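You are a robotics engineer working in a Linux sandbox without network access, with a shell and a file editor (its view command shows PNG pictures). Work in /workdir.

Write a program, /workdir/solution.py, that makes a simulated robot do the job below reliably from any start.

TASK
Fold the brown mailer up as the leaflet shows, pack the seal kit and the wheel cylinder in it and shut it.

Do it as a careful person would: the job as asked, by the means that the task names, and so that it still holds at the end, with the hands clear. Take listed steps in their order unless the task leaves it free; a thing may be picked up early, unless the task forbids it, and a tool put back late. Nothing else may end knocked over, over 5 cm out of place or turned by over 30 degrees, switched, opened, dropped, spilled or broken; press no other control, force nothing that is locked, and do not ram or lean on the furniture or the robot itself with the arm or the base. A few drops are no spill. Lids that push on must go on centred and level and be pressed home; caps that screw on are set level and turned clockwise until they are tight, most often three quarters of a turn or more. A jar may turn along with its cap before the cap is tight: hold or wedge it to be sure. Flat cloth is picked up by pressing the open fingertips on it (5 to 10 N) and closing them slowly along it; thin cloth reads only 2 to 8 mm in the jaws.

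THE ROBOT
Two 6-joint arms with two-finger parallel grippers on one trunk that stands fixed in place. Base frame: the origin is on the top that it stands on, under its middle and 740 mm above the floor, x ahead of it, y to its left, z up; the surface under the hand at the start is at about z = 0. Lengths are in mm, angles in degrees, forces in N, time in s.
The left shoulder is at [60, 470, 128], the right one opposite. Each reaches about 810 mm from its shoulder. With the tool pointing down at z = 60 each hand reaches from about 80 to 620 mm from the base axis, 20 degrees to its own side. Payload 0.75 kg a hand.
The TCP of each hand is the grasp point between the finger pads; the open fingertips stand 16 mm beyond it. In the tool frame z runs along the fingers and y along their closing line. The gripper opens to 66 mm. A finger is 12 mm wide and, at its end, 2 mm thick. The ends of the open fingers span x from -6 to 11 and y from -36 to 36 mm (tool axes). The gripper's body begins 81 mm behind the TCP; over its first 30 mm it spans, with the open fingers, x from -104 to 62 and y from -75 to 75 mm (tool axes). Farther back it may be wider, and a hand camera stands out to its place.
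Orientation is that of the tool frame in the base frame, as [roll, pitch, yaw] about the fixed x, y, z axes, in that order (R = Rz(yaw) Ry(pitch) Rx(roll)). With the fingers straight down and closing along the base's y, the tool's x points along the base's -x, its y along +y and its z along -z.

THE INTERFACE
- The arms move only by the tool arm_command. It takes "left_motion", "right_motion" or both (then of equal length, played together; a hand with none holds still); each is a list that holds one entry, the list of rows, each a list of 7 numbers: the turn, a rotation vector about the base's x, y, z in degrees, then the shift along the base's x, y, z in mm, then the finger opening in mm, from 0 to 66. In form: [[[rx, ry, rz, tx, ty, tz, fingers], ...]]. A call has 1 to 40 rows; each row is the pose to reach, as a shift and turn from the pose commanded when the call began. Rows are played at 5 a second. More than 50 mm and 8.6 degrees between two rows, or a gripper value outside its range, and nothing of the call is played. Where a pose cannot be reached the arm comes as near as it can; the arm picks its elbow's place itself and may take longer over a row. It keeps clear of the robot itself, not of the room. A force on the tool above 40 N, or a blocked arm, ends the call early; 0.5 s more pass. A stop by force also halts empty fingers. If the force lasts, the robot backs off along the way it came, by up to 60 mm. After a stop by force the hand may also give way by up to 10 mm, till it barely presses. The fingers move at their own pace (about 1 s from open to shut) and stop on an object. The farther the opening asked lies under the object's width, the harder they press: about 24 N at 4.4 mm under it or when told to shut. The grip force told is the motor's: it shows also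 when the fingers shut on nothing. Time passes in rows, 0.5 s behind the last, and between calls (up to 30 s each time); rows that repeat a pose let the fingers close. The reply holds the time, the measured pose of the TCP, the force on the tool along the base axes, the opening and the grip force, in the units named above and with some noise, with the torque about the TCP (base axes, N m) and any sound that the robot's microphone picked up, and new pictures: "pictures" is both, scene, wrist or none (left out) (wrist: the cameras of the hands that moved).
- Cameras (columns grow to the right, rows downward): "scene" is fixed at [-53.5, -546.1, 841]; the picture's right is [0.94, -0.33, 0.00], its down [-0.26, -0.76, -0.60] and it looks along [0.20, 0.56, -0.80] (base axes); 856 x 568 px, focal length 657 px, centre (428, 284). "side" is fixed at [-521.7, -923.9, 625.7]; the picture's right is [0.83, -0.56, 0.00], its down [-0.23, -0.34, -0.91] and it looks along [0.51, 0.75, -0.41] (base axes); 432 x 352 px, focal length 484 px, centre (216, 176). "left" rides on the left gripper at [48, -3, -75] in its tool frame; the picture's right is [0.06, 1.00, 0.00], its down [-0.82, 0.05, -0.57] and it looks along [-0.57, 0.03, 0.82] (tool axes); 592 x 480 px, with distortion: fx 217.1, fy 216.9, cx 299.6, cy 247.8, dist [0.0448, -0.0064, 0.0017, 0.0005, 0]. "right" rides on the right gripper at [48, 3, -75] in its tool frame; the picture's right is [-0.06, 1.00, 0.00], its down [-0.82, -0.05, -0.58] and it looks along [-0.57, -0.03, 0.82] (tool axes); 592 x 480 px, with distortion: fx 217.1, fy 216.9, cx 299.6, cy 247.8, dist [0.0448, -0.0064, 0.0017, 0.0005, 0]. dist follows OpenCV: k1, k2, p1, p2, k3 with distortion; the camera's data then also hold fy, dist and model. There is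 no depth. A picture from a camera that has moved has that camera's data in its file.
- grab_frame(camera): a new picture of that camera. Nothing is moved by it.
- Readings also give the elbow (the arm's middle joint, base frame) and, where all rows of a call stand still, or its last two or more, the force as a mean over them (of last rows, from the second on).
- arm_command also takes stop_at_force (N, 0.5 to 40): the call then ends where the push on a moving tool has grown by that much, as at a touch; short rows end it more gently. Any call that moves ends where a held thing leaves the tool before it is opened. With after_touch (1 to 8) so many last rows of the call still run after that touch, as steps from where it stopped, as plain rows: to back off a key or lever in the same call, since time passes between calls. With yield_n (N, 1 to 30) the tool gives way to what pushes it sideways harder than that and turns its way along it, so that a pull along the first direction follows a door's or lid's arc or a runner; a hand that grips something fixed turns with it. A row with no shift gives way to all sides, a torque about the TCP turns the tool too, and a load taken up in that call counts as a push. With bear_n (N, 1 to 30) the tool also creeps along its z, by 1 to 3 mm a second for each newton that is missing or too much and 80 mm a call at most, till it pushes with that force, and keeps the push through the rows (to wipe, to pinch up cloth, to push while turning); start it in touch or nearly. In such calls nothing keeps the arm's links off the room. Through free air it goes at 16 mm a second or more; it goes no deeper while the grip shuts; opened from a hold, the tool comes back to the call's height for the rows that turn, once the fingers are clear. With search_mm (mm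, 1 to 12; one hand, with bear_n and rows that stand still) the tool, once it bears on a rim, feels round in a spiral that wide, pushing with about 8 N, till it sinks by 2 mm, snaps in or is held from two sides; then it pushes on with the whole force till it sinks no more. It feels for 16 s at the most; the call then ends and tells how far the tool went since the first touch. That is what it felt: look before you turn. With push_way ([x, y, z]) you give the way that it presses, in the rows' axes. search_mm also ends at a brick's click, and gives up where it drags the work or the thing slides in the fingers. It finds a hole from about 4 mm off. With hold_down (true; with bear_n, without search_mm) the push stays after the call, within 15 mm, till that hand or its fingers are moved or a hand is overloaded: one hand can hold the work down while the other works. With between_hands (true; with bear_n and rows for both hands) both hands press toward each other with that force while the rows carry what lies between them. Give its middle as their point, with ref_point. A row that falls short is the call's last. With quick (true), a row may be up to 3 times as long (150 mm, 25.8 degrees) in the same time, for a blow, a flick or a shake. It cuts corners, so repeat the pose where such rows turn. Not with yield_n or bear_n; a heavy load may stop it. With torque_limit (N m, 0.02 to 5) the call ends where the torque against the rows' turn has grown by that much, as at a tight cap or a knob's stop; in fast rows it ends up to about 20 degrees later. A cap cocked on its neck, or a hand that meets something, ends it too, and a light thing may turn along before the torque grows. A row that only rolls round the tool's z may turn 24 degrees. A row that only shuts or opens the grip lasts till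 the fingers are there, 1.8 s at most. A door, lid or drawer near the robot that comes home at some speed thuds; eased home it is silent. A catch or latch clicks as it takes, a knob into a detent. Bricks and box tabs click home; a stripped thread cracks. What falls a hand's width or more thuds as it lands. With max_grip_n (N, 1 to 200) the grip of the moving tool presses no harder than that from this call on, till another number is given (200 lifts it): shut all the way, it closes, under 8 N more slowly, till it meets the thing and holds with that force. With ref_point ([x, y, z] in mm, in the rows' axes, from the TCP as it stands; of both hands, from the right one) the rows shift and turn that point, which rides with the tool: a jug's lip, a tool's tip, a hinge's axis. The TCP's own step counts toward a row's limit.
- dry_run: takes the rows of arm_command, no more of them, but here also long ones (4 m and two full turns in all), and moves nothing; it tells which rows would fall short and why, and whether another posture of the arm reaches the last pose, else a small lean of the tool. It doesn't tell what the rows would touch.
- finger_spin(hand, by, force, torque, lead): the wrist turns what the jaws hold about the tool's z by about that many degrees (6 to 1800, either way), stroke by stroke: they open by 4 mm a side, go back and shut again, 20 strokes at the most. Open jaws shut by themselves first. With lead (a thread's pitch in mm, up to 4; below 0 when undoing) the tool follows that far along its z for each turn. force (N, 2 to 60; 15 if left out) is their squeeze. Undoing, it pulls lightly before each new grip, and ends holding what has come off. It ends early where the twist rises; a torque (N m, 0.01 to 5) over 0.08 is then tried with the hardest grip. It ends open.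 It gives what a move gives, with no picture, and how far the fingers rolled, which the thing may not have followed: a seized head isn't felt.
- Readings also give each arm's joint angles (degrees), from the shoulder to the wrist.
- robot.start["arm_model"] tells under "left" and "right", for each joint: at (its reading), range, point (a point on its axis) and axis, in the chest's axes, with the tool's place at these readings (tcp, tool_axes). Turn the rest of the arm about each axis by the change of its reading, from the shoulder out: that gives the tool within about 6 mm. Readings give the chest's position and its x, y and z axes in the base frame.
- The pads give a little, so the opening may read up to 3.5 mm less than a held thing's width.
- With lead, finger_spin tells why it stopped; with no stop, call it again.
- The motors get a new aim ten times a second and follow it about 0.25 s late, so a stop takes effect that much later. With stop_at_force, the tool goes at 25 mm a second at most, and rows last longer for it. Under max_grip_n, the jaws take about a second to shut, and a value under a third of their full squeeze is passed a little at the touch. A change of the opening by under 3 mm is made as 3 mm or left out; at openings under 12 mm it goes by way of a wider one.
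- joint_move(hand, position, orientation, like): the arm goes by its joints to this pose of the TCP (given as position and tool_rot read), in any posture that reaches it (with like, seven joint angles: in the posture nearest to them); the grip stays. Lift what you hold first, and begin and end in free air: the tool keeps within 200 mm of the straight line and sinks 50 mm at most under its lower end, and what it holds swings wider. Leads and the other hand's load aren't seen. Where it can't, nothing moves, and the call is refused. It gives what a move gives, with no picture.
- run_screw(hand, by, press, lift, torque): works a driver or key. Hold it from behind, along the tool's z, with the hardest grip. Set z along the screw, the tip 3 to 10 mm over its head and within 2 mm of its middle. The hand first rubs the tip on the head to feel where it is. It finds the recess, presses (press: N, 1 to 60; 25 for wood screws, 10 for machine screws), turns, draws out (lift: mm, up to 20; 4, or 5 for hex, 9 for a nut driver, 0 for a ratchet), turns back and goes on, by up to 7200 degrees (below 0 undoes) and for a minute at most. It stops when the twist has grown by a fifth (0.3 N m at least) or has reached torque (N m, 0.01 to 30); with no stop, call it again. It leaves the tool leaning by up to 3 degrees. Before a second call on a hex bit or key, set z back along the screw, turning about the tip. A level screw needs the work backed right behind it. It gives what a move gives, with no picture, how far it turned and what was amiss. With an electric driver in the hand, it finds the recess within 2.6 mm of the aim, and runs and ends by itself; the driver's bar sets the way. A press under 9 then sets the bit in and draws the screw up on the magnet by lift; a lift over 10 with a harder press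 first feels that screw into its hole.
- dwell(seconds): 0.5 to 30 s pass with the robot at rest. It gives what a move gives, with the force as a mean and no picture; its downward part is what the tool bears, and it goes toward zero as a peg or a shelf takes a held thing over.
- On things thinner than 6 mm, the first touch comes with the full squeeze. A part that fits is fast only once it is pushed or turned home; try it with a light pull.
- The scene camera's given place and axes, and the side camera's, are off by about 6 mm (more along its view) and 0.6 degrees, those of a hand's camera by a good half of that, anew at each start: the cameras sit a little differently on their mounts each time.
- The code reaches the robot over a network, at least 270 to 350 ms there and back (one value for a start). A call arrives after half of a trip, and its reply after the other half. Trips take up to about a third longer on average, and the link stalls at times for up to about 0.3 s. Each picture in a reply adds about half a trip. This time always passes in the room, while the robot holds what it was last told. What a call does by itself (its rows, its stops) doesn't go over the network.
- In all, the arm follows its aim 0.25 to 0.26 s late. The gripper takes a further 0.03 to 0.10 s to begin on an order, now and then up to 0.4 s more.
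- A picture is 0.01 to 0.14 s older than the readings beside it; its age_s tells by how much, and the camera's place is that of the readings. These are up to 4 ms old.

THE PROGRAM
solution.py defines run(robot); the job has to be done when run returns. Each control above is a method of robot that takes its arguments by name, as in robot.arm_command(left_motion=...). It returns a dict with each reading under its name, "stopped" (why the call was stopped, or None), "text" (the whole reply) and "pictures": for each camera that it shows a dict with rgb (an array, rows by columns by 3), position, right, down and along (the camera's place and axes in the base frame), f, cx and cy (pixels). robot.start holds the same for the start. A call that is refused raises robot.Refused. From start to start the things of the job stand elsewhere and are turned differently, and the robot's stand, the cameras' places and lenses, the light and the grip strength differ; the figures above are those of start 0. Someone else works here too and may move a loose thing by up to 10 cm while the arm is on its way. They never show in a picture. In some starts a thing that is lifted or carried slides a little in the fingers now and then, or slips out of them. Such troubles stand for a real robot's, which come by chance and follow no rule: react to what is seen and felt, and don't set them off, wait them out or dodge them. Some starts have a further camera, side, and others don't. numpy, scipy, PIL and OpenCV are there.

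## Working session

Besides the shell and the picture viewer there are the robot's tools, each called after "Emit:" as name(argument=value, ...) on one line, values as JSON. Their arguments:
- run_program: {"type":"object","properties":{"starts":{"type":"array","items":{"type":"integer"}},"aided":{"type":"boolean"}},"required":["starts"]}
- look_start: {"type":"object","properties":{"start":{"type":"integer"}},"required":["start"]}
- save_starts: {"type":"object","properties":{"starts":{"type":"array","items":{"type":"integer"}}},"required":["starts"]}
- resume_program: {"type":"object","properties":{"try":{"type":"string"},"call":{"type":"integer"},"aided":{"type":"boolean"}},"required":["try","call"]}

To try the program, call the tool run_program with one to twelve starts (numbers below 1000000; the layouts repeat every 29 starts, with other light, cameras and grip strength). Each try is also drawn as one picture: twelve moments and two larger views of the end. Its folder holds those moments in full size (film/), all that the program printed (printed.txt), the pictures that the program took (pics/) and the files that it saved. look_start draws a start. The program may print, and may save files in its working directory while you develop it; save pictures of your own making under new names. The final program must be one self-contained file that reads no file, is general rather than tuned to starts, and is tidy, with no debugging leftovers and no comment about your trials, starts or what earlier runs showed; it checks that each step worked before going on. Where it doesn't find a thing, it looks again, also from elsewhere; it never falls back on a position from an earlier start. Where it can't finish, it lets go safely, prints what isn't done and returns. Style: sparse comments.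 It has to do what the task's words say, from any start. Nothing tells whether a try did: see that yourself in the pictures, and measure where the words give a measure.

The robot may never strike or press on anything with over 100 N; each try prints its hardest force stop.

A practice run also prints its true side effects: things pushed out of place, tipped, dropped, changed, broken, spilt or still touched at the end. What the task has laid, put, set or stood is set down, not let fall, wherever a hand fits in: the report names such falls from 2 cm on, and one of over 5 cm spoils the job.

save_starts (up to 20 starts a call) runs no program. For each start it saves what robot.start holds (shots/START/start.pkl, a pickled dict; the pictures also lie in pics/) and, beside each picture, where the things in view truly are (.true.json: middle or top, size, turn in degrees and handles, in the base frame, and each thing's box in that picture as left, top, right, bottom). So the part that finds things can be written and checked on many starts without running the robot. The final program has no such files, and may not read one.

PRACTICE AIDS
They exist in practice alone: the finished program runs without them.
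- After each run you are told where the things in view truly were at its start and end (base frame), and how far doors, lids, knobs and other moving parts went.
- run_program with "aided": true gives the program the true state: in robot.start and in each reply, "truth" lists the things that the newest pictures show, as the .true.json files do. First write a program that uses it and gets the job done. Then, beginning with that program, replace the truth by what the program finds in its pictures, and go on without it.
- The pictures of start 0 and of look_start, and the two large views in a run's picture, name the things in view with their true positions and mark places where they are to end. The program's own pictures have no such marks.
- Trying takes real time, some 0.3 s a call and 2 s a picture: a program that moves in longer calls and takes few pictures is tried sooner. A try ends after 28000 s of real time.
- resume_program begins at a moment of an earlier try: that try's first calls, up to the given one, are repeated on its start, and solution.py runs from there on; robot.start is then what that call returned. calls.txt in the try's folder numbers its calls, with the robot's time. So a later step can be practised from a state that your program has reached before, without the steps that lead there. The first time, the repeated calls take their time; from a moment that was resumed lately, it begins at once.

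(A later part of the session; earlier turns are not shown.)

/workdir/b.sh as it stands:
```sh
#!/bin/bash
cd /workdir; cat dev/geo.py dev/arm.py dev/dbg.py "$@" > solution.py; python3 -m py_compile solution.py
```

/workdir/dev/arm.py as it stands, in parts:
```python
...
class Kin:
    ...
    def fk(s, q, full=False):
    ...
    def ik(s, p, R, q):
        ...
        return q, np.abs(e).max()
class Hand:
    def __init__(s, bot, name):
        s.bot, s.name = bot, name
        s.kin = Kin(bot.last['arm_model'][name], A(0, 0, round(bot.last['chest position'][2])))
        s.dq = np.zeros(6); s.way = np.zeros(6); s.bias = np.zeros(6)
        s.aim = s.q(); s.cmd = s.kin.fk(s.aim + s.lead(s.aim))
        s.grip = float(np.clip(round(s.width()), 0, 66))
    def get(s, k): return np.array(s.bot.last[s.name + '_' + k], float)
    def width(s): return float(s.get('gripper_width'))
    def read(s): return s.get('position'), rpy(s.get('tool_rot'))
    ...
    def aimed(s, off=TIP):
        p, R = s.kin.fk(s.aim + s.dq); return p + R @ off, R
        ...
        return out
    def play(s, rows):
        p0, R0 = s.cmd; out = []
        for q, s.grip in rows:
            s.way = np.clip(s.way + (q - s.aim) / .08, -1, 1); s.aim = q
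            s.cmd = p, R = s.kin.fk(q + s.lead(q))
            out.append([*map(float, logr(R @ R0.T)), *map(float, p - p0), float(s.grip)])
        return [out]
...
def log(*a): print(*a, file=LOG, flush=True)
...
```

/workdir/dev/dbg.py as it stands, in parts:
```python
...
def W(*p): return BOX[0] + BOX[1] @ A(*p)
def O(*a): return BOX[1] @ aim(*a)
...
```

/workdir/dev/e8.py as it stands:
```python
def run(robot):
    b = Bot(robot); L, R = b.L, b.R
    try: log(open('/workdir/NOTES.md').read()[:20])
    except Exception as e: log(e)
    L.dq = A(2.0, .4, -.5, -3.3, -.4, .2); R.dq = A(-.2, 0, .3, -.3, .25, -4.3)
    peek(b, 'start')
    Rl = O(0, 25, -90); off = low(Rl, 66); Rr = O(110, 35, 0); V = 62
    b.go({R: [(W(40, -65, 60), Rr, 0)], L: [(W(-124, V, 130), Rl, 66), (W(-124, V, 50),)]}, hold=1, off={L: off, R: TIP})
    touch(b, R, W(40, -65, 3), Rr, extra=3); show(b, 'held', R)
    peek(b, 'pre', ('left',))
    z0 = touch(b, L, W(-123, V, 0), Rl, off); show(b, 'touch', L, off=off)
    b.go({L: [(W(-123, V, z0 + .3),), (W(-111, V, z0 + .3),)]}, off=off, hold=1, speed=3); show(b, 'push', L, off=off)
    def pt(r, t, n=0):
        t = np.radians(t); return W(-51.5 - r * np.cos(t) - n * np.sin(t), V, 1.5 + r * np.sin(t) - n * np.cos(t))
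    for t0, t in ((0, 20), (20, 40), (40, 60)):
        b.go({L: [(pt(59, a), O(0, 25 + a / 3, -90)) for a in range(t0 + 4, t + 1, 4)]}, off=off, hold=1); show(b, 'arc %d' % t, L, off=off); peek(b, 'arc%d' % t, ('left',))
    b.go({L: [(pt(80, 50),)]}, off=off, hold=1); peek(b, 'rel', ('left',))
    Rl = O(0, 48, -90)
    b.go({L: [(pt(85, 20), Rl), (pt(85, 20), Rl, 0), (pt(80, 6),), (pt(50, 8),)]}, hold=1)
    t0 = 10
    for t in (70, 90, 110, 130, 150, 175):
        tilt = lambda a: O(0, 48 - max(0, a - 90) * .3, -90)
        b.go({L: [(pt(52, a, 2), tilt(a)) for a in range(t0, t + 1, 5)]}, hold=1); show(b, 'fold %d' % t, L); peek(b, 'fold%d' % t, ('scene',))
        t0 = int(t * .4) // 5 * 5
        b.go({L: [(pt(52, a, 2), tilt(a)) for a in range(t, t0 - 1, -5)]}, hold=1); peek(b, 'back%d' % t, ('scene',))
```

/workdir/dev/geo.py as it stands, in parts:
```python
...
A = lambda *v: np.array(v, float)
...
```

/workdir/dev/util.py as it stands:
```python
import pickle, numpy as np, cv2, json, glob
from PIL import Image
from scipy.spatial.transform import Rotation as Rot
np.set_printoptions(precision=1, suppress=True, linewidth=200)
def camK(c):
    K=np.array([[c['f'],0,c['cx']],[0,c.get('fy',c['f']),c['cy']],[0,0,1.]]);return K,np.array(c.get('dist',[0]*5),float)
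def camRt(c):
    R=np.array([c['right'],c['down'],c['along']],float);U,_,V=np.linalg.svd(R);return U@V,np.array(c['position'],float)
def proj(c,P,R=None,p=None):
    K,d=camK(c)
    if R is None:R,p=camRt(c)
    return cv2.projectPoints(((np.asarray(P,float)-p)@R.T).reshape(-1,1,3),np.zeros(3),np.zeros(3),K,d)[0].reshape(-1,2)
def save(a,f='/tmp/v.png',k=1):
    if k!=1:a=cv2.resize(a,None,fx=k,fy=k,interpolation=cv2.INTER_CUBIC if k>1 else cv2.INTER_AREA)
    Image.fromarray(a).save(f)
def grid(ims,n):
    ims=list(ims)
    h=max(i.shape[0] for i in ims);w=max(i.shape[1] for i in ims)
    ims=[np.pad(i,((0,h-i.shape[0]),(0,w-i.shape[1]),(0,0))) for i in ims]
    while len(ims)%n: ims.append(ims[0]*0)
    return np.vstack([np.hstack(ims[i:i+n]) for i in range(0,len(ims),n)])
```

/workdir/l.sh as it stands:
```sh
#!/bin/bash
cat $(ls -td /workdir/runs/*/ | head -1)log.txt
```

Emit:
run_program(starts=[0], aided=true)

```text
start 0: the program ran to its end; ended at 91 s after 45 calls; force stops 0; side effects: parcel is still touched; picture: runs/011_start0/film.png
truly, at the start (base frame, mm): brown mailer middle [159.0, 145.0, 2.0], turned -79.0 degrees; seal kit middle [77.0, -302.0, 20.0], turned 164.0 degrees; brown mailer inside top [163.0, 146.0, 3.0], turned -79.0 degrees; wheel cylinder middle [104.0, -210.0, 25.0], turned 164.0 degrees; brown mailer right lid wing middle [341.0, 77.0, 2.0], turned to 0.0 degrees (shut 90.0, open 0.0); brown mailer right back ear middle [260.0, 55.0, 2.0], turned to 0.0 degrees (shut 90.0, open 0.0); brown mailer lid middle [322.0, 176.0, 2.0], turned to -0.0 degrees (shut 90.0, open 0.0); brown mailer tuck flap middle [399.0, 191.0, 2.0], turned to -0.0 degrees (shut 90.0, open 0.0); brown mailer back wall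 middle [241.0, 161.0, 2.0], turned to -0.0 degrees (shut 90.0, open 0.0); blue shorts middle [345.0, -374.0, 33.0], its own corners (two of the hem, then the upper outer ends) [[337.0, -426.0, 1.0], [454.0, -421.0, 1.0], [468.0, -313.0, 3.0], [319.0, -286.0, 3.0]], the middle of its top edge [424.0, -358.0, 1.0], 18% lying open; box leaflet middle [577.0, 127.0, 133.0], turned -96.0 degrees; brown mailer right outer wall middle [182.0, 26.0, 2.0], turned to -0.0 degrees (shut 90.0, open 0.0); brown mailer right wall top middle [188.0, -9.0, 2.0], turned to -0.0 degrees (shut 90.0, open 0.0); brown mailer right inner wall middle [195.0, -43.0, 2.0], turned to -0.0 degrees (shut 90.0, open 0.0); brown mailer left lid wing middle [303.0, 275.0, 2.0], turned to 0.0 degrees (shut 90.0, open 0.0); brown mailer left back ear middle [220.0, 266.0, 2.0], turned to 0.0 degrees (shut 90.0, open 0.0)
truly, at the end (base frame, mm): brown mailer middle [162.0, 150.0, 2.0], turned -81.0 degrees; seal kit middle [77.0, -302.0, 20.0], turned 164.0 degrees; brown mailer inside top [166.0, 151.0, 3.0], turned -81.0 degrees; wheel cylinder middle [104.0, -210.0, 25.0], turned 164.0 degrees; brown mailer right back ear middle [260.0, 57.0, 2.0], turned to 0.0 degrees (shut 90.0, open 0.0); brown mailer right outer wall middle [181.0, 31.0, 2.0], turned to 0.0 degrees (shut 90.0, open 0.0); brown mailer left front ear middle [64.0, 244.0, 2.0], turned to 0.0 degrees (shut 90.0, open 0.0); brown mailer front wall middle [79.0, 137.0, 2.0], turned to -0.0 degrees (shut 90.0, open 0.0); brown mailer back wall middle [245.0, 163.0, 2.0], turned to 0.0 degrees (shut 90.0, open 0.0); brown mailer right wall top middle [186.0, -5.0, 2.0], turned to -0.0 degrees (shut 90.0, open 0.0); brown mailer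 left outer wall middle [143.0, 270.0, 2.0], turned to -0.0 degrees (shut 90.0, open 0.0); brown mailer right inner wall middle [192.0, -39.0, 2.0], turned to -0.0 degrees (shut 90.0, open 0.0); brown mailer right lid wing middle [342.0, 77.0, 2.0], turned to 0.0 degrees (shut 90.0, open 0.0); brown mailer right front ear middle [97.0, 31.0, 2.0], turned to 0.0 degrees (shut 90.0, open 0.0); brown mailer left wall top middle [137.0, 305.0, 2.0], turned to -0.0 degrees (shut 90.0, open 0.0); brown mailer lid middle [326.0, 176.0, 2.0], turned to -0.0 degrees (shut 90.0, open 0.0)
truly, parts that move: brown mailer right lid wing turns from 90 (shut) to 0 (open) degrees: 0 at the start, 0 to 0 on the way, 0 at the end; brown mailer right back ear turns from 90 (shut) to 0 (open) degrees: 0 at the start, 0 to 0 on the way, 0 at the end; brown mailer lid turns from 90 (shut) to 0 (open) degrees: -0 at the start, -0 to -0 on the way, -0 at the end; brown mailer tuck flap turns from 90 (shut) to 0 (open) degrees: -0 at the start, -0 to -0 on the way, -0 at the end; brown mailer back wall turns from 90 (shut) to 0 (open) degrees: -0 at the start, -0 to -0 on the way, 0 at the end; brown mailer right outer wall turns from 90 (shut) to 0 (open) degrees: -0 at the start, -0 to -0 on the way, 0 at the end; brown mailer right wall top turns from 90 (shut) to 0 (open) degrees: -0 at the start, -0 to -0 on the way, -0 at the end; brown mailer right inner wall turns from 90 (shut) to 0 (open) degrees: -0 at the start, -0 to -0 on the way, -0 at the end
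```

```bash
cd /workdir; ./l.sh; ./v.py w=320 n=4 arc rel fold1
```

```text
# NOTES (keep up to 
1 start t 0.0 ([159.0, 145.0, 2.0], 11.0, 0) {}
6 held r tip [ 38.6 -61.6   7.6] err [-1.4  3.4  9.6] F [ 1.3  0.8 11.6] w 0.0
7 pre t 11.1 ([159.0, 148.0, 2.0], 11.0, 0) {}
11 touch l tip [-123.6   59.9    3. ] err [-0.6 -2.1  5. ] F [-2.8  3.7 24.6] w 64.5
12 push l tip [-112.3   59.4    3.8] err [-1.3 -2.6  0.6] F [-7.8 -8.   1. ] w 65.9
13 arc 20 l tip [-106.8   58.4   22.7] err [ 0.1 -3.6  1. ] F [ 2.5  3.  -5.9] w 65.9
14 arc20 t 21.5 ([162.0, 150.0, 2.0], 9.0, 0) {}
15 arc 40 l tip [-98.2  58.8  39.5] err [-1.5 -3.2  0. ] F [ 2.2  2.  -3.6] w 65.9
16 arc40 t 24.0 ([162.0, 150.0, 2.0], 9.0, 0) {}
17 arc 60 l tip [-83.3  58.8  54.1] err [-2.3 -3.2  1.5] F [5.5 5.2 0.9] w 65.9
18 arc60 t 26.6 ([162.0, 150.0, 2.0], 9.0, 0) {}
20 rel t 28.3 ([162.0, 150.0, 2.0], 9.0, 0) {}
22 fold 70 l tip [-71.2  61.2  46.9] err [-0.  -0.8 -2.8] F [-7.7 -8.5 -5.2] w 0.0
23 fold70 t 35.7 ([162.0, 150.0, 2.0], 9.0, 0) {}
25 back70 t 39.2 ([162.0, 150.0, 2.0], 9.0, 0) {}
26 fold 90 l tip [-52.7  61.2  51.9] err [ 0.8 -0.8 -1.6] F [-7.  -9.  -6.5] w 0.0
27 fold90 t 43.6 ([162.0, 150.0, 2.0], 9.0, 0) {}
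29 back90 t 47.5 ([162.0, 150.0, 2.0], 9.0, 0) {}
30 fold 110 l tip [-35.7  60.5  49.4] err [-0.1 -1.5 -1.6] F [ -5.4 -10.4  -4.3] w 0.0
31 fold110 t 52.3 ([162.0, 150.0, 2.0], 9.0, 0) {}
33 back110 t 56.9 ([162.0, 150.0, 2.0], 9.0, 0) {}
34 fold 130 l tip [-19.5  60.8  41.8] err [ 0.1 -1.2 -0.8] F [ -5.6 -10.3  -4.1] w 0.0
35 fold130 t 62.2 ([162.0, 150.0, 2.0], 9.0, 0) {}
37 back130 t 67.2 ([162.0, 150.0, 2.0], 9.0, 0) {}
38 fold 150 l tip [-7.4 60.9 28.6] err [ 0.1 -1.1 -0.6] F [ -3.9 -11.7  -4.5] w 0.0
39 fold150 t 73.0 ([162.0, 150.0, 2.0], 9.0, 0) {}
41 back150 t 78.3 ([162.0, 150.0, 2.0], 9.0, 0) {}
42 fold 175 l tip [ 1.3 61.6  8.6] err [ 1.1 -0.4  0.6] F [-1.5 -3.2  4.5] w 0.0
43 fold175 t 84.7 ([162.0, 150.0, 2.0], 9.0, 0) {}
45 back175 t 90.8 ([162.0, 150.0, 2.0], 9.0, 0) {}
```

View /tmp/v.png

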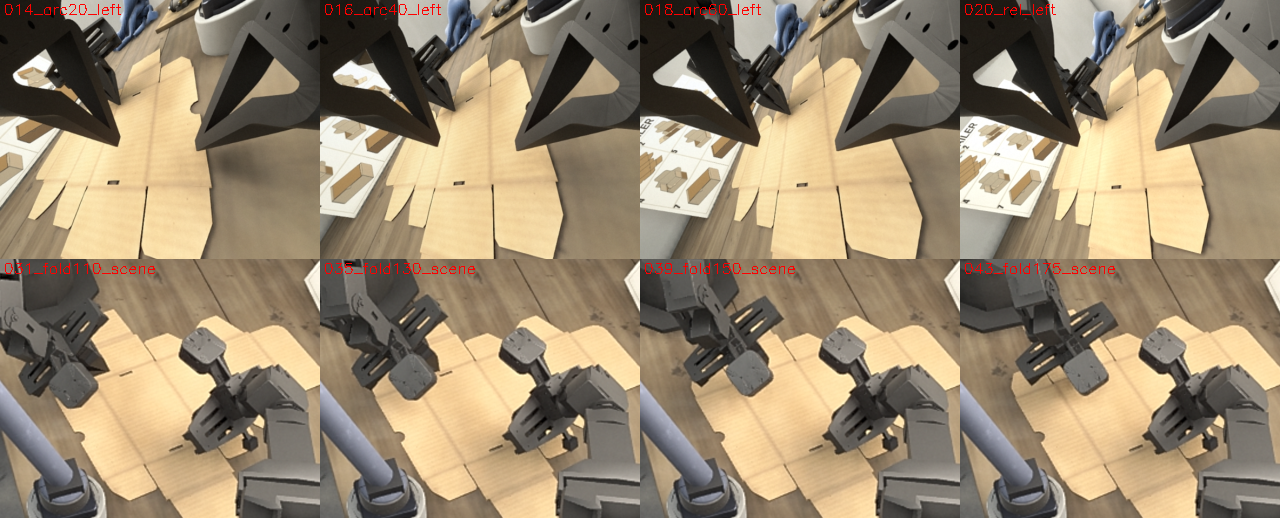

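```bash
cd /workdir
python3 - <<'E'
s=open('dev/arm.py').read()
s=s.replace("class Hand:",'''    def solve(s, p, R):
        """Joint angles for a pose with the wrist bent downward, or None."""
        w = p - R[:, 2] * 200 - s.point[0]; w0 = s.point[4] - s.point[0]
        q1 = s.q0[0] + s.axis[0][2] * ((np.degrees(np.arctan2(w[1], w[0]) - np.arctan2(w0[1], w0[0])) + 180) % 360 - 180)
        for q6 in (0, 120, -120):
            q, err = s.ik(p, R, A(q1, 10, 100, 0, 60, q6))
            if err < 1 and q[4] > 0 and abs(q[3]) < 150: return q
class Hand:''')
s=s.replace("    def play(s, rows):",'''    def swing(s, p, R, grip, off, speed=40, turn=7.):
        """Rows to a pose far off: the point goes straight, the wrist turns the way its joints allow."""
        q0, q1 = s.aim + s.dq, s.kin.solve(p - R @ off, R); p0 = s.aimed(off)[0]
        if q1 is None: raise ValueError('unreachable %s %s' % (s.name, p))
        Rs = [s.kin.fk(q0 + (q1 - q0) * t)[1] for t in np.linspace(0, 1, 9)]
        return [(p0 + (p - p0) * k / 8, Rs[k], grip) for k in range(1, 9)] if abs(q1 - q0)[3:].max() > 60 else [(p, R, grip)]
    def play(s, rows):''')
open('dev/arm.py','w').write(s)
s=open('dev/e8.py').read()
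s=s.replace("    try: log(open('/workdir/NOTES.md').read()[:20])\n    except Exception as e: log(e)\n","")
s=s.replace("-90)","90)").replace("V = 62","V = -28").replace("W(40, -65,","W(44, -40,").replace("Rr = O(110, 35, 0)","Rr = O(115, 40, -65)")
s=s.replace("L: [(W(-124, V, 130), Rl, 66), (W(-124, V, 50),)]}","L: L.swing(W(-100, 60, 170), Rl, 66, off) + [(W(-124, V, 80),), (W(-124, V, 50),)]}")
s=s.replace("(70, 90, 110, 130, 150, 175)","(70, 90, 110, 130, 150, 170)").replace("O(0, 48 - max(0, a - 90) * .3, 90)","O(0, 48, 90)")
open('dev/e8.py','w').write(s)
E
./b.sh dev/e8.py; ./mock.py 0
```

```text
mock ok
left [  55.  -13.   58.  -45.   62. -154.] [112.  34. 113.  -1.  97.  49.] maxstep [3. 4. 3. 2. 5. 5.]
right [ 44.  11.  65.   3.  53. -17.] [64. 48. 85. 46. 86. 39.] maxstep [2. 5. 5. 4. 4. 5.]
```

Emit:
run_program(starts=[0], aided=true)

```text
start 0: the program ran to its end; ended at 92 s after 46 calls; force stops 0; side effects: parcel is still touched; picture: runs/012_start0/film.png
truly, at the start (base frame, mm): brown mailer middle [159.0, 145.0, 2.0], turned -79.0 degrees; seal kit middle [77.0, -302.0, 20.0], turned 164.0 degrees; brown mailer inside top [163.0, 146.0, 3.0], turned -79.0 degrees; wheel cylinder middle [104.0, -210.0, 25.0], turned 164.0 degrees; brown mailer right lid wing middle [341.0, 77.0, 2.0], turned to 0.0 degrees (shut 90.0, open 0.0); brown mailer right back ear middle [260.0, 55.0, 2.0], turned to 0.0 degrees (shut 90.0, open 0.0); brown mailer lid middle [322.0, 176.0, 2.0], turned to -0.0 degrees (shut 90.0, open 0.0); brown mailer tuck flap middle [399.0, 191.0, 2.0], turned to -0.0 degrees (shut 90.0, open 0.0); brown mailer back wall middle [241.0, 161.0, 2.0], turned to -0.0 degrees (shut 90.0, open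 0.0); blue shorts middle [345.0, -374.0, 33.0], its own corners (two of the hem, then the upper outer ends) [[337.0, -426.0, 1.0], [454.0, -421.0, 1.0], [468.0, -313.0, 3.0], [319.0, -286.0, 3.0]], the middle of its top edge [424.0, -358.0, 1.0], 18% lying open; box leaflet middle [577.0, 127.0, 133.0], turned -96.0 degrees; brown mailer right outer wall middle [182.0, 26.0, 2.0], turned to -0.0 degrees (shut 90.0, open 0.0); brown mailer right wall top middle [188.0, -9.0, 2.0], turned to -0.0 degrees (shut 90.0, open 0.0); brown mailer right inner wall middle [195.0, -43.0, 2.0], turned to -0.0 degrees (shut 90.0, open 0.0); brown mailer left lid wing middle [303.0, 275.0, 2.0], turned to 0.0 degrees (shut 90.0, open 0.0); brown mailer left back ear middle [220.0, 266.0, 2.0], turned to 0.0 degrees (shut 90.0, open 0.0)
truly, at the end (base frame, mm): brown mailer middle [159.0, 147.0, 2.0], turned -79.0 degrees; seal kit middle [77.0, -302.0, 20.0], turned 164.0 degrees; brown mailer inside top [163.0, 148.0, 3.0], turned -79.0 degrees; wheel cylinder middle [104.0, -210.0, 25.0], turned 164.0 degrees; brown mailer back wall middle [242.0, 163.0, 2.0], turned to 0.0 degrees (shut 90.0, open 0.0); brown mailer right back ear middle [260.0, 57.0, 2.0], turned to 0.0 degrees (shut 90.0, open 0.0); brown mailer front wall middle [77.0, 132.0, 2.0], turned to 0.3 degrees (shut 90.0, open 0.0); brown mailer right outer wall middle [182.0, 28.0, 2.0], turned to 0.0 degrees (shut 90.0, open 0.0); brown mailer right front ear middle [98.0, 26.0, 2.0], turned to -0.0 degrees (shut 90.0, open 0.0); brown mailer right wall top middle [188.0, -7.0, 2.0], turned to -0.0 degrees (shut 90.0, open 0.0); brown mailer lid middle [323.0, 178.0, 2.0], turned to -0.0 degrees (shut 90.0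, open 0.0); brown mailer right lid wing middle [341.0, 79.0, 2.0], turned to 0.0 degrees (shut 90.0, open 0.0); brown mailer right inner wall middle [195.0, -41.0, 2.0], turned to -0.0 degrees (shut 90.0, open 0.0); brown mailer left front ear middle [58.0, 238.0, 2.0], turned to -0.0 degrees (shut 90.0, open 0.0); brown mailer left back ear middle [221.0, 268.0, 2.0], turned to 0.0 degrees (shut 90.0, open 0.0); brown mailer left outer wall middle [137.0, 266.0, 2.0], turned to 0.0 degrees (shut 90.0, open 0.0)
truly, parts that move: brown mailer right lid wing turns from 90 (shut) to 0 (open) degrees: 0 at the start, 0 to 0 on the way, 0 at the end; brown mailer right back ear turns from 90 (shut) to 0 (open) degrees: 0 at the start, 0 to 0 on the way, 0 at the end; brown mailer lid turns from 90 (shut) to 0 (open) degrees: -0 at the start, -0 to -0 on the way, -0 at the end; brown mailer tuck flap turns from 90 (shut) to 0 (open) degrees: -0 at the start, -0 to -0 on the way, -0 at the end; brown mailer back wall turns from 90 (shut) to 0 (open) degrees: -0 at the start, -0 to -0 on the way, 0 at the end; brown mailer right outer wall turns from 90 (shut) to 0 (open) degrees: -0 at the start, -0 to -0 on the way, 0 at the end; brown mailer right wall top turns from 90 (shut) to 0 (open) degrees: -0 at the start, -0 to -0 on the way, -0 at the end; brown mailer right inner wall turns from 90 (shut) to 0 (open) degrees: -0 at the start, -0 to -0 on the way, -0 at the end
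```

```bash
cd /workdir; ./l.sh; ./v.py w=320 n=4 arc rel fold1
```

```text
1 start t 0.0 ([159.0, 145.0, 2.0], 11.0, 0) {}
7 held r tip [ 46.4 -39.3   5.9] err [2.4 0.7 7.9] F [3.5 2.1 9.5] w 0.0
8 pre t 17.4 ([159.0, 146.0, 2.0], 11.0, 0) {}
12 touch l tip [-124.   -26.7    3.7] err [-1.   1.3  5.7] F [-1.1  3.8 16.4] w 64.8
13 push l tip [-117.7  -27.7    3.8] err [-6.6  0.3 -0.2] F [ -9.  -11.7  -0.9] w 65.9
14 arc 20 l tip [-111.1  -29.9   24.2] err [-4.1 -1.9  2.5] F [ 5.3  7.8 -2.1] w 65.9
15 arc20 t 27.9 ([159.0, 147.0, 2.0], 11.0, 0) {}
16 arc 40 l tip [-100.1  -30.5   41.4] err [-3.4 -2.5  2. ] F [ 5.4 10.8 -0.5] w 65.9
17 arc40 t 30.5 ([159.0, 147.0, 2.0], 11.0, 0) {}
18 arc 60 l tip [-85.2 -29.4  51.3] err [-4.2 -1.4 -1.3] F [3.2 5.7 0.3] w 65.9
19 arc60 t 33.1 ([159.0, 147.0, 2.0], 11.0, 0) {}
21 rel t 34.8 ([159.0, 147.0, 2.0], 11.0, 0) {}
23 fold 70 l tip [-131.7  -27.8   31.8] err [-60.6   0.2 -17.9] F [6.6 9.5 1.4] w 0.0
24 fold70 t 38.3 ([159.0, 147.0, 2.0], 11.0, 0) {}
26 back70 t 40.1 ([159.0, 147.0, 2.0], 11.0, 0) {}
27 fold 90 l tip [-83.6 -26.4  60.3] err [-30.1   1.6   6.8] F [ -8.1 -12.   -4.1] w 0.0
28 fold90 t 44.4 ([159.0, 147.0, 2.0], 11.0, 0) {}
30 back90 t 48.4 ([159.0, 147.0, 2.0], 11.0, 0) {}
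31 fold 110 l tip [-65.  -26.2  57.7] err [-29.4   1.8   6.7] F [ -7.3 -11.8  -4.3] w 0.0
32 fold110 t 53.2 ([159.0, 147.0, 2.0], 11.0, 0) {}
34 back110 t 57.7 ([159.0, 147.0, 2.0], 11.0, 0) {}
35 fold 130 l tip [-49.8 -26.   48.9] err [-30.2   2.    6.2] F [-3.6 -6.2  1.5] w 0.0
36 fold130 t 63.1 ([159.0, 147.0, 2.0], 11.0, 0) {}
38 back130 t 68.1 ([159.0, 147.0, 2.0], 11.0, 0) {}
39 fold 150 l tip [-37.2 -26.6  39.4] err [-29.8   1.4  10.2] F [-1.2 -1.6  4.5] w 0.0
40 fold150 t 73.9 ([159.0, 147.0, 2.0], 11.0, 0) {}
42 back150 t 79.3 ([159.0, 147.0, 2.0], 11.0, 0) {}
43 fold 170 l tip [-30.8 -25.9  23.8] err [-30.2   2.1  11.3] F [-1.  -1.5  4.6] w 0.0
44 fold170 t 85.5 ([159.0, 147.0, 2.0], 11.0, 0) {}
46 back170 t 91.5 ([159.0, 147.0, 2.0], 11.0, 0) {}
```

View /tmp/v.png

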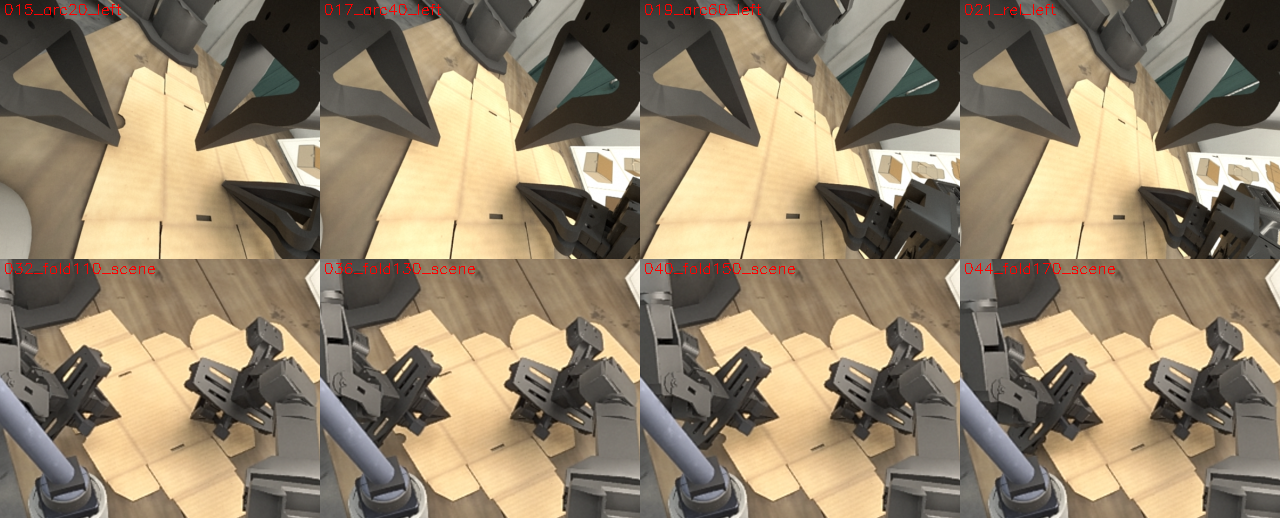

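```bash
cd /workdir; ls; cat dev/geo.py; cat dev/arm.py
```

```text
__pycache__
b.sh
dev
l.sh
mock.py
pics
runs
shots
solution.py
start0
v.py
import numpy as np, cv2
from scipy.spatial.transform import Rotation as Rot
from scipy.optimize import least_squares
A = lambda *v: np.array(v, float)
def unit(v):
    v = np.asarray(v, float); return v / np.linalg.norm(v)
def rpy(v): return Rot.from_euler('xyz', v, degrees=True).as_matrix()
def rotv(v): return cv2.Rodrigues(np.radians(np.asarray(v, float)))[0]
def logr(R): return Rot.from_matrix(R).as_rotvec(degrees=True)
def Rz(a): return rotv([0, 0, a])
class Cam:
    def __init__(s, c):
        U, _, V = np.linalg.svd(np.array([c['right'], c['down'], c['along']], float).T)
        s.R, s.p = U @ V, np.array(c['position'], float)
        s.f = A(c['f'], c.get('fy', c['f'])); s.c = A(c['cx'], c['cy']); s.d = np.array(c.get('dist', [0] * 5), float)
        s.rgb = np.asarray(c['rgb']); s.img = s.rgb.astype(np.float32)
    def pix(s, Q):
        z = np.maximum(Q[..., 2], 1.); x, y = Q[..., 0] / z, Q[..., 1] / z
        r2 = np.minimum(x * x + y * y, 4.); k1, k2, p1, p2, k3 = s.d
        k = 1 + r2 * (k1 + r2 * (k2 + r2 * k3))
        return np.stack([x * k + 2 * p1 * x * y + p2 * (r2 + 2 * x * x), y * k + p1 * (r2 + 2 * y * y) + 2 * p2 * x * y], -1) * s.f + s.c
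    def proj(s, P, R=None, p=None):
        return s.pix((P - (s.p if p is None else p)) @ (s.R if R is None else R))
    def sample(s, q, img=None):
        q = q.astype(np.float32)
        return cv2.remap(s.img if img is None else img, q[..., 0], q[..., 1], cv2.INTER_LINEAR, borderValue=0)
HALF = [(-106, 0), (-106.8, 4), (-109, 7.4), (-112.5, 9.7), (-116.6, 10.5), (-116.6, 85), (-114.8, 85), (-113, 106.3), (-98.4, 132.3), (-58, 132.3), None,
        (-52.9, 136), (-52.9, 153.2), (-48.7, 153.2), (-48.7, 160), (-45.7, 223), (-12, 223), None, (12, 223), (45.7, 223), (48.7, 160), (48.7, 153.2), (52.9, 153.2), (52.9, 136), None,
        (58, 132.3), (98.4, 132.3), (113, 106.3), (113.5, 98), None, (124.5, 97.7), (131.8, 108.4), (141, 118), (150.7, 126), (160.3, 132.8), (189.5, 132.9), (209, 77), None,
        (218, 72.6), (255, 72.4), (263, 70), (268.5, 65.6), (272.3, 60), (274.2, 52), (274.2, 0)]
def outline(half=HALF, step=4.):
    P, N, I = [], [], []
    for i, (a, b) in enumerate(zip(half, half[1:])):
        if a is None or b is None: continue
        a, b = A(*a), A(*b); L = np.linalg.norm(b - a)
        if L < 3.6: continue
        t = (b - a) / L; n = max(1, int((L - 3) / step))
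        for k in range(n):
            q = a + t * (L / 2 + (k - (n - 1) / 2) * step)
            for sg in (1, -1):
                P.append((q[0], q[1] * sg, 3)); N.append((-t[1], t[0] * sg, 0)); I.append(i)
    return np.array(P), np.array(N), np.array(I)
OUT_P, OUT_N, OUT_I = outline()
def edge_search(cam, q, n, reach, feat):
    ts = np.arange(-reach - 3, reach + 3.01, .5)
    v = cam.sample(q[:, None] + n[:, None] * ts[None, :, None], feat)
    g = v[:, :-2] - v[:, 2:]
    g = cv2.GaussianBlur(g, (0, 0), 1., sigmaY=.01)
    inner = np.minimum(v[:, 0:-10], v[:, 2:-8]); outer = np.maximum(v[:, 10:], v[:, 8:-2])
    gg = g[:, 4:-4] * (1 - .3 * np.abs(ts[5:-5]) / reach) * (inner > .55) * (outer > .17)
    k = gg.argmax(1); r = np.arange(len(q))
    a, b, c = g[r, k + 3], g[r, k + 4], g[r, k + 5]
    d = ts[k + 5] + .5 * np.clip(.5 * (a - c) / np.minimum(a - 2 * b + c, -1e-6), -1, 1)
    return d, gg[r, k] > .035
def fit_flat(cam, R, p, reaches=(24, 16, 10, 6, 4, 3)):
    """Camera pose (R, p) in the blank's frame."""
    h, w = cam.img.shape[:2]
    red = cv2.GaussianBlur(cam.img[..., 0] * .7 + cam.img[..., 1] * .3, (0, 0), .6)
    g = np.stack(np.meshgrid(np.arange(-90, 240, 15.), np.arange(-60, 61, 15.), [3.]), -1).reshape(1, -1, 3)
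    v = cam.sample(cam.proj(g, R, p), red); feat = red / np.percentile(v[v > 0], 70)
    for reach in reaches:
        q = cam.proj(OUT_P, R, p); T = np.cross(OUT_N, A(0, 0, 1))
        t = cam.proj(OUT_P + T, R, p) - q; n = np.c_[t[:, 1], -t[:, 0]]; n /= np.linalg.norm(n, axis=1)[:, None]
        n *= np.sign(((cam.proj(OUT_P + OUT_N, R, p) - q) * n).sum(1))[:, None]
        d, ok = edge_search(cam, q, n, reach, feat)
        ok &= (q > 6).all(1) & (q < (w - 6, h - 6)).all(1) & (((OUT_P - p) @ R)[:, 2] > 20)
        tgt = ((q * n).sum(1) + d)[ok]; R0, p0 = R, p
        f = lambda x: np.r_[(cam.proj(OUT_P[ok], rotv(x[3:]) @ R0, p0 + x[:3]) * n[ok]).sum(1) - tgt, x[:3] / 30, x[3:] / 8]
        s = least_squares(f, np.zeros(6), loss='cauchy', f_scale=reach / 6, max_nfev=15)
        R, p = rotv(s.x[3:]) @ R0, p0 + s.x[:3]
    res = s.fun[:-6]
    return R, p, dict(ok=ok, res=res, n=n, q=q, d=d, good=int((np.abs(res) < 1).sum()), rms=np.sqrt(np.mean(np.minimum(res ** 2, 1))), H=s.jac.T @ s.jac)
def frame(z, x):
    z = unit(z); x = unit(np.asarray(x, float) - z * np.dot(x, z))
    return np.column_stack([x, np.cross(z, x), z])
DOWN = frame([0, 0, -1], [-1, 0, 0])
def aim(heading, tilt, roll=0):
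    """Fingers lean by tilt from straight down toward heading; at roll 0 they close across that heading."""
    return Rz(heading) @ rotv([0, -tilt, 0]) @ Rz(roll) @ DOWN
JOINTS = [0, 1, 3, 4, 5, 6]
TIP = A(2., 0, 16)
class Kin:
    def __init__(s, m, chest):
        s.q0 = A(*m['at'])[JOINTS]; s.range = np.array(m['range'], float)[JOINTS]
        s.axis = [unit(m['axis'][j]) for j in JOINTS]; s.point = [A(*m['point'][j]) + chest for j in JOINTS]
        s.tcp = A(*m['tcp']) + chest
        U, _, V = np.linalg.svd(np.array(m['tool_axes'], float).T); s.tool = U @ V
    def fk(s, q, full=False):
        R, t, ax, pt = np.eye(3), np.zeros(3), [], []
        for a0, p0, d in zip(s.axis, s.point, q - s.q0):
            a, p = R @ a0, R @ p0 + t; ax.append(a); pt.append(p)
            Q = rotv(a * d); R = Q @ R; t = Q @ (t - p) + p
        p, R = R @ s.tcp + t, R @ s.tool
        if not full: return p, R
        ax, pt = np.array(ax), np.array(pt)
        return p, R, np.r_[np.radians(np.cross(ax, p - pt)).T, ax.T], pt
    def ik(s, p, R, q):
        W = A(1, 1, 1, 3, 3, 3)
        for _ in range(60):
            p1, R1, J, _ = s.fk(q, True)
            e = np.r_[p - p1, np.degrees(cv2.Rodrigues(R @ R1.T)[0].ravel())] * W
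            if np.abs(e).max() < .02: break
            J = J * W[:, None]; d = np.linalg.solve(J.T @ J + np.eye(6) * .01, J.T @ e)
            q = np.clip(q + d * min(1, 15 / np.abs(d).max()), *s.range.T)
        return q, np.abs(e).max()
    def solve(s, p, R):
        """Joint angles for a pose with the wrist bent downward, or None."""
        w = p - R[:, 2] * 200 - s.point[0]; w0 = s.point[4] - s.point[0]
        q1 = s.q0[0] + s.axis[0][2] * ((np.degrees(np.arctan2(w[1], w[0]) - np.arctan2(w0[1], w0[0])) + 180) % 360 - 180)
        for q6 in (0, 120, -120):
            q, err = s.ik(p, R, A(q1, 10, 100, 0, 60, q6))
            if err < 1 and q[4] > 0 and abs(q[3]) < 150: return q
class Hand:
    def __init__(s, bot, name):
        s.bot, s.name = bot, name
        s.kin = Kin(bot.last['arm_model'][name], A(0, 0, round(bot.last['chest position'][2])))
        s.dq = np.zeros(6); s.way = np.zeros(6); s.bias = np.zeros(6)
        s.aim = s.q(); s.cmd = s.kin.fk(s.aim + s.lead(s.aim))
        s.grip = float(np.clip(round(s.width()), 0, 66))
    def get(s, k): return np.array(s.bot.last[s.name + '_' + k], float)
    def width(s): return float(s.get('gripper_width'))
    def read(s): return s.get('position'), rpy(s.get('tool_rot'))
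    def q(s):
        q = s.get('joint angles')[JOINTS]; p, R, J, _ = s.kin.fk(q, True); J = J[:3]
        return q + J.T @ np.linalg.solve(J @ J.T + np.eye(3) * .3, s.get('position') - p)
    def true(s): return s.kin.fk(s.q() + s.dq)
    def tip(s, off=TIP):
        p, R = s.true(); return p + R @ off
    def lead(s, q):
        """How far the command has to run ahead of each joint: sag under the arm's weight and friction."""
        pt = s.kin.fk(q, True)[3]; r = np.linalg.norm(pt[4, :2] - pt[0, :2]) / 450
        return A(0, -.55 * r, -.4, 0, -.05, 0) + A(.18, .25 + .52 * r, .42, .12, .18, 0) * s.way + s.bias
    def learn(s, gain=1.):
        s.bias = s.bias + gain * (s.aim - s.q()); s.aim = s.aim - gain * (s.aim - s.q())
    def rebase(s):
        s.cmd = s.read(); s.aim = s.q(); s.way = np.zeros(6); s.bias = np.zeros(6)
    def aimed(s, off=TIP):
        p, R = s.kin.fk(s.aim + s.dq); return p + R @ off, R
    def rows(s, way, speed, turn, off):
        p, R = s.aimed(off); q = s.aim + s.dq; g = s.grip; out = []
        for w in way:
            w = (*w, None, None)
            p1 = p if w[0] is None else np.asarray(w[0], float); R1 = R if w[1] is None else w[1]; g1 = g if w[2] is None else w[2]
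            d = logr(R1 @ R.T)
            n = max(1, int(np.ceil(max(np.linalg.norm(p1 - p) / speed, np.linalg.norm(d) / turn) - 1e-3)))
            for k in range(1, n + 1):
                Rk = rotv(d * k / n) @ R; pk = p + (p1 - p) * k / n
                q, err = s.kin.ik(pk - Rk @ off, Rk, q)
                if err > 1: raise ValueError('unreachable %s %s %s' % (s.name, pk, q))
                out.append((q - s.dq, g + (g1 - g) * k / n))
            p, R, g = p1, R1, g1
        return out
    def swing(s, p, R, grip, off, speed=40, turn=7.):
        """Rows to a pose far off: the point goes straight, the wrist turns the way its joints allow."""
        q0, q1 = s.aim + s.dq, s.kin.solve(p - R @ off, R); p0 = s.aimed(off)[0]
        if q1 is None: raise ValueError('unreachable %s %s' % (s.name, p))
        Rs = [s.kin.fk(q0 + (q1 - q0) * t)[1] for t in np.linspace(0, 1, 9)]
        return [(p0 + (p - p0) * k / 8, Rs[k], grip) for k in range(1, 9)] if abs(q1 - q0)[3:].max() > 60 else [(p, R, grip)]
    def play(s, rows):
        p0, R0 = s.cmd; out = []
        for q, s.grip in rows:
            s.way = np.clip(s.way + (q - s.aim) / .08, -1, 1); s.aim = q
            s.cmd = p, R = s.kin.fk(q + s.lead(q))
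            out.append([*map(float, logr(R @ R0.T)), *map(float, p - p0), float(s.grip)])
        return [out]
LOG = open('log.txt', 'w')
np.set_printoptions(precision=1, suppress=True, linewidth=200)
def log(*a): print(*a, file=LOG, flush=True)
class Bot:
    def __init__(s, robot):
        s.r = robot; s.last = robot.start; s.truth = {}; s.n = 0; s.take(robot.start)
        if 'arm_model' not in s.last: s.last = dict(s.last, arm_model=STATE['arm_model'])
        s.L, s.R = Hand(s, 'left'), Hand(s, 'right')
    def take(s, r):
        if 'left_position' in r: s.last = r
        for x in r.get('truth') or []: s.truth[x['name'].replace('brown mailer ', '')] = x
        for l in r.get('text', '').split('\n'):
            if l and not l.startswith(('left', 'right', 'time_s', 'chest', 'taken', 'stops so', 'stopped in')): log('  >>', l[:200])
        return r
    def call(s, name, **a):
        s.n += 1
        return s.take(getattr(s.r, name)(**a))
    def go(s, ways, speed=30, turn=6.5, hold=0, off=TIP, **kw):
        rows = {h: h.rows(w, speed, turn, off[h] if isinstance(off, dict) else off) for h, w in ways.items()}
        n = max(len(v) for v in rows.values()) + hold
        for v in rows.values(): v += [v[-1]] * (n - len(v))
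        for i in range(0, n, 40):
            r = s.call('arm_command', **{h.name + '_motion': h.play(v[i:i + 40]) for h, v in rows.items()}, **kw)
            if r['stopped'] or 'bear_n' in kw:
                for h in rows: h.rebase()
            if r['stopped']:
                log('STOPPED', r['stopped']); break
        return r
    def settle(s, goals, off=TIP, tol=1., n=3):
        for _ in range(n):
            bad = {h: [g] for h, g in goals.items() if np.linalg.norm(h.tip(off) - g[0]) > tol}
            for h in goals: h.learn()
            if not bad: break
            s.go(bad, off=off, hold=1)
```

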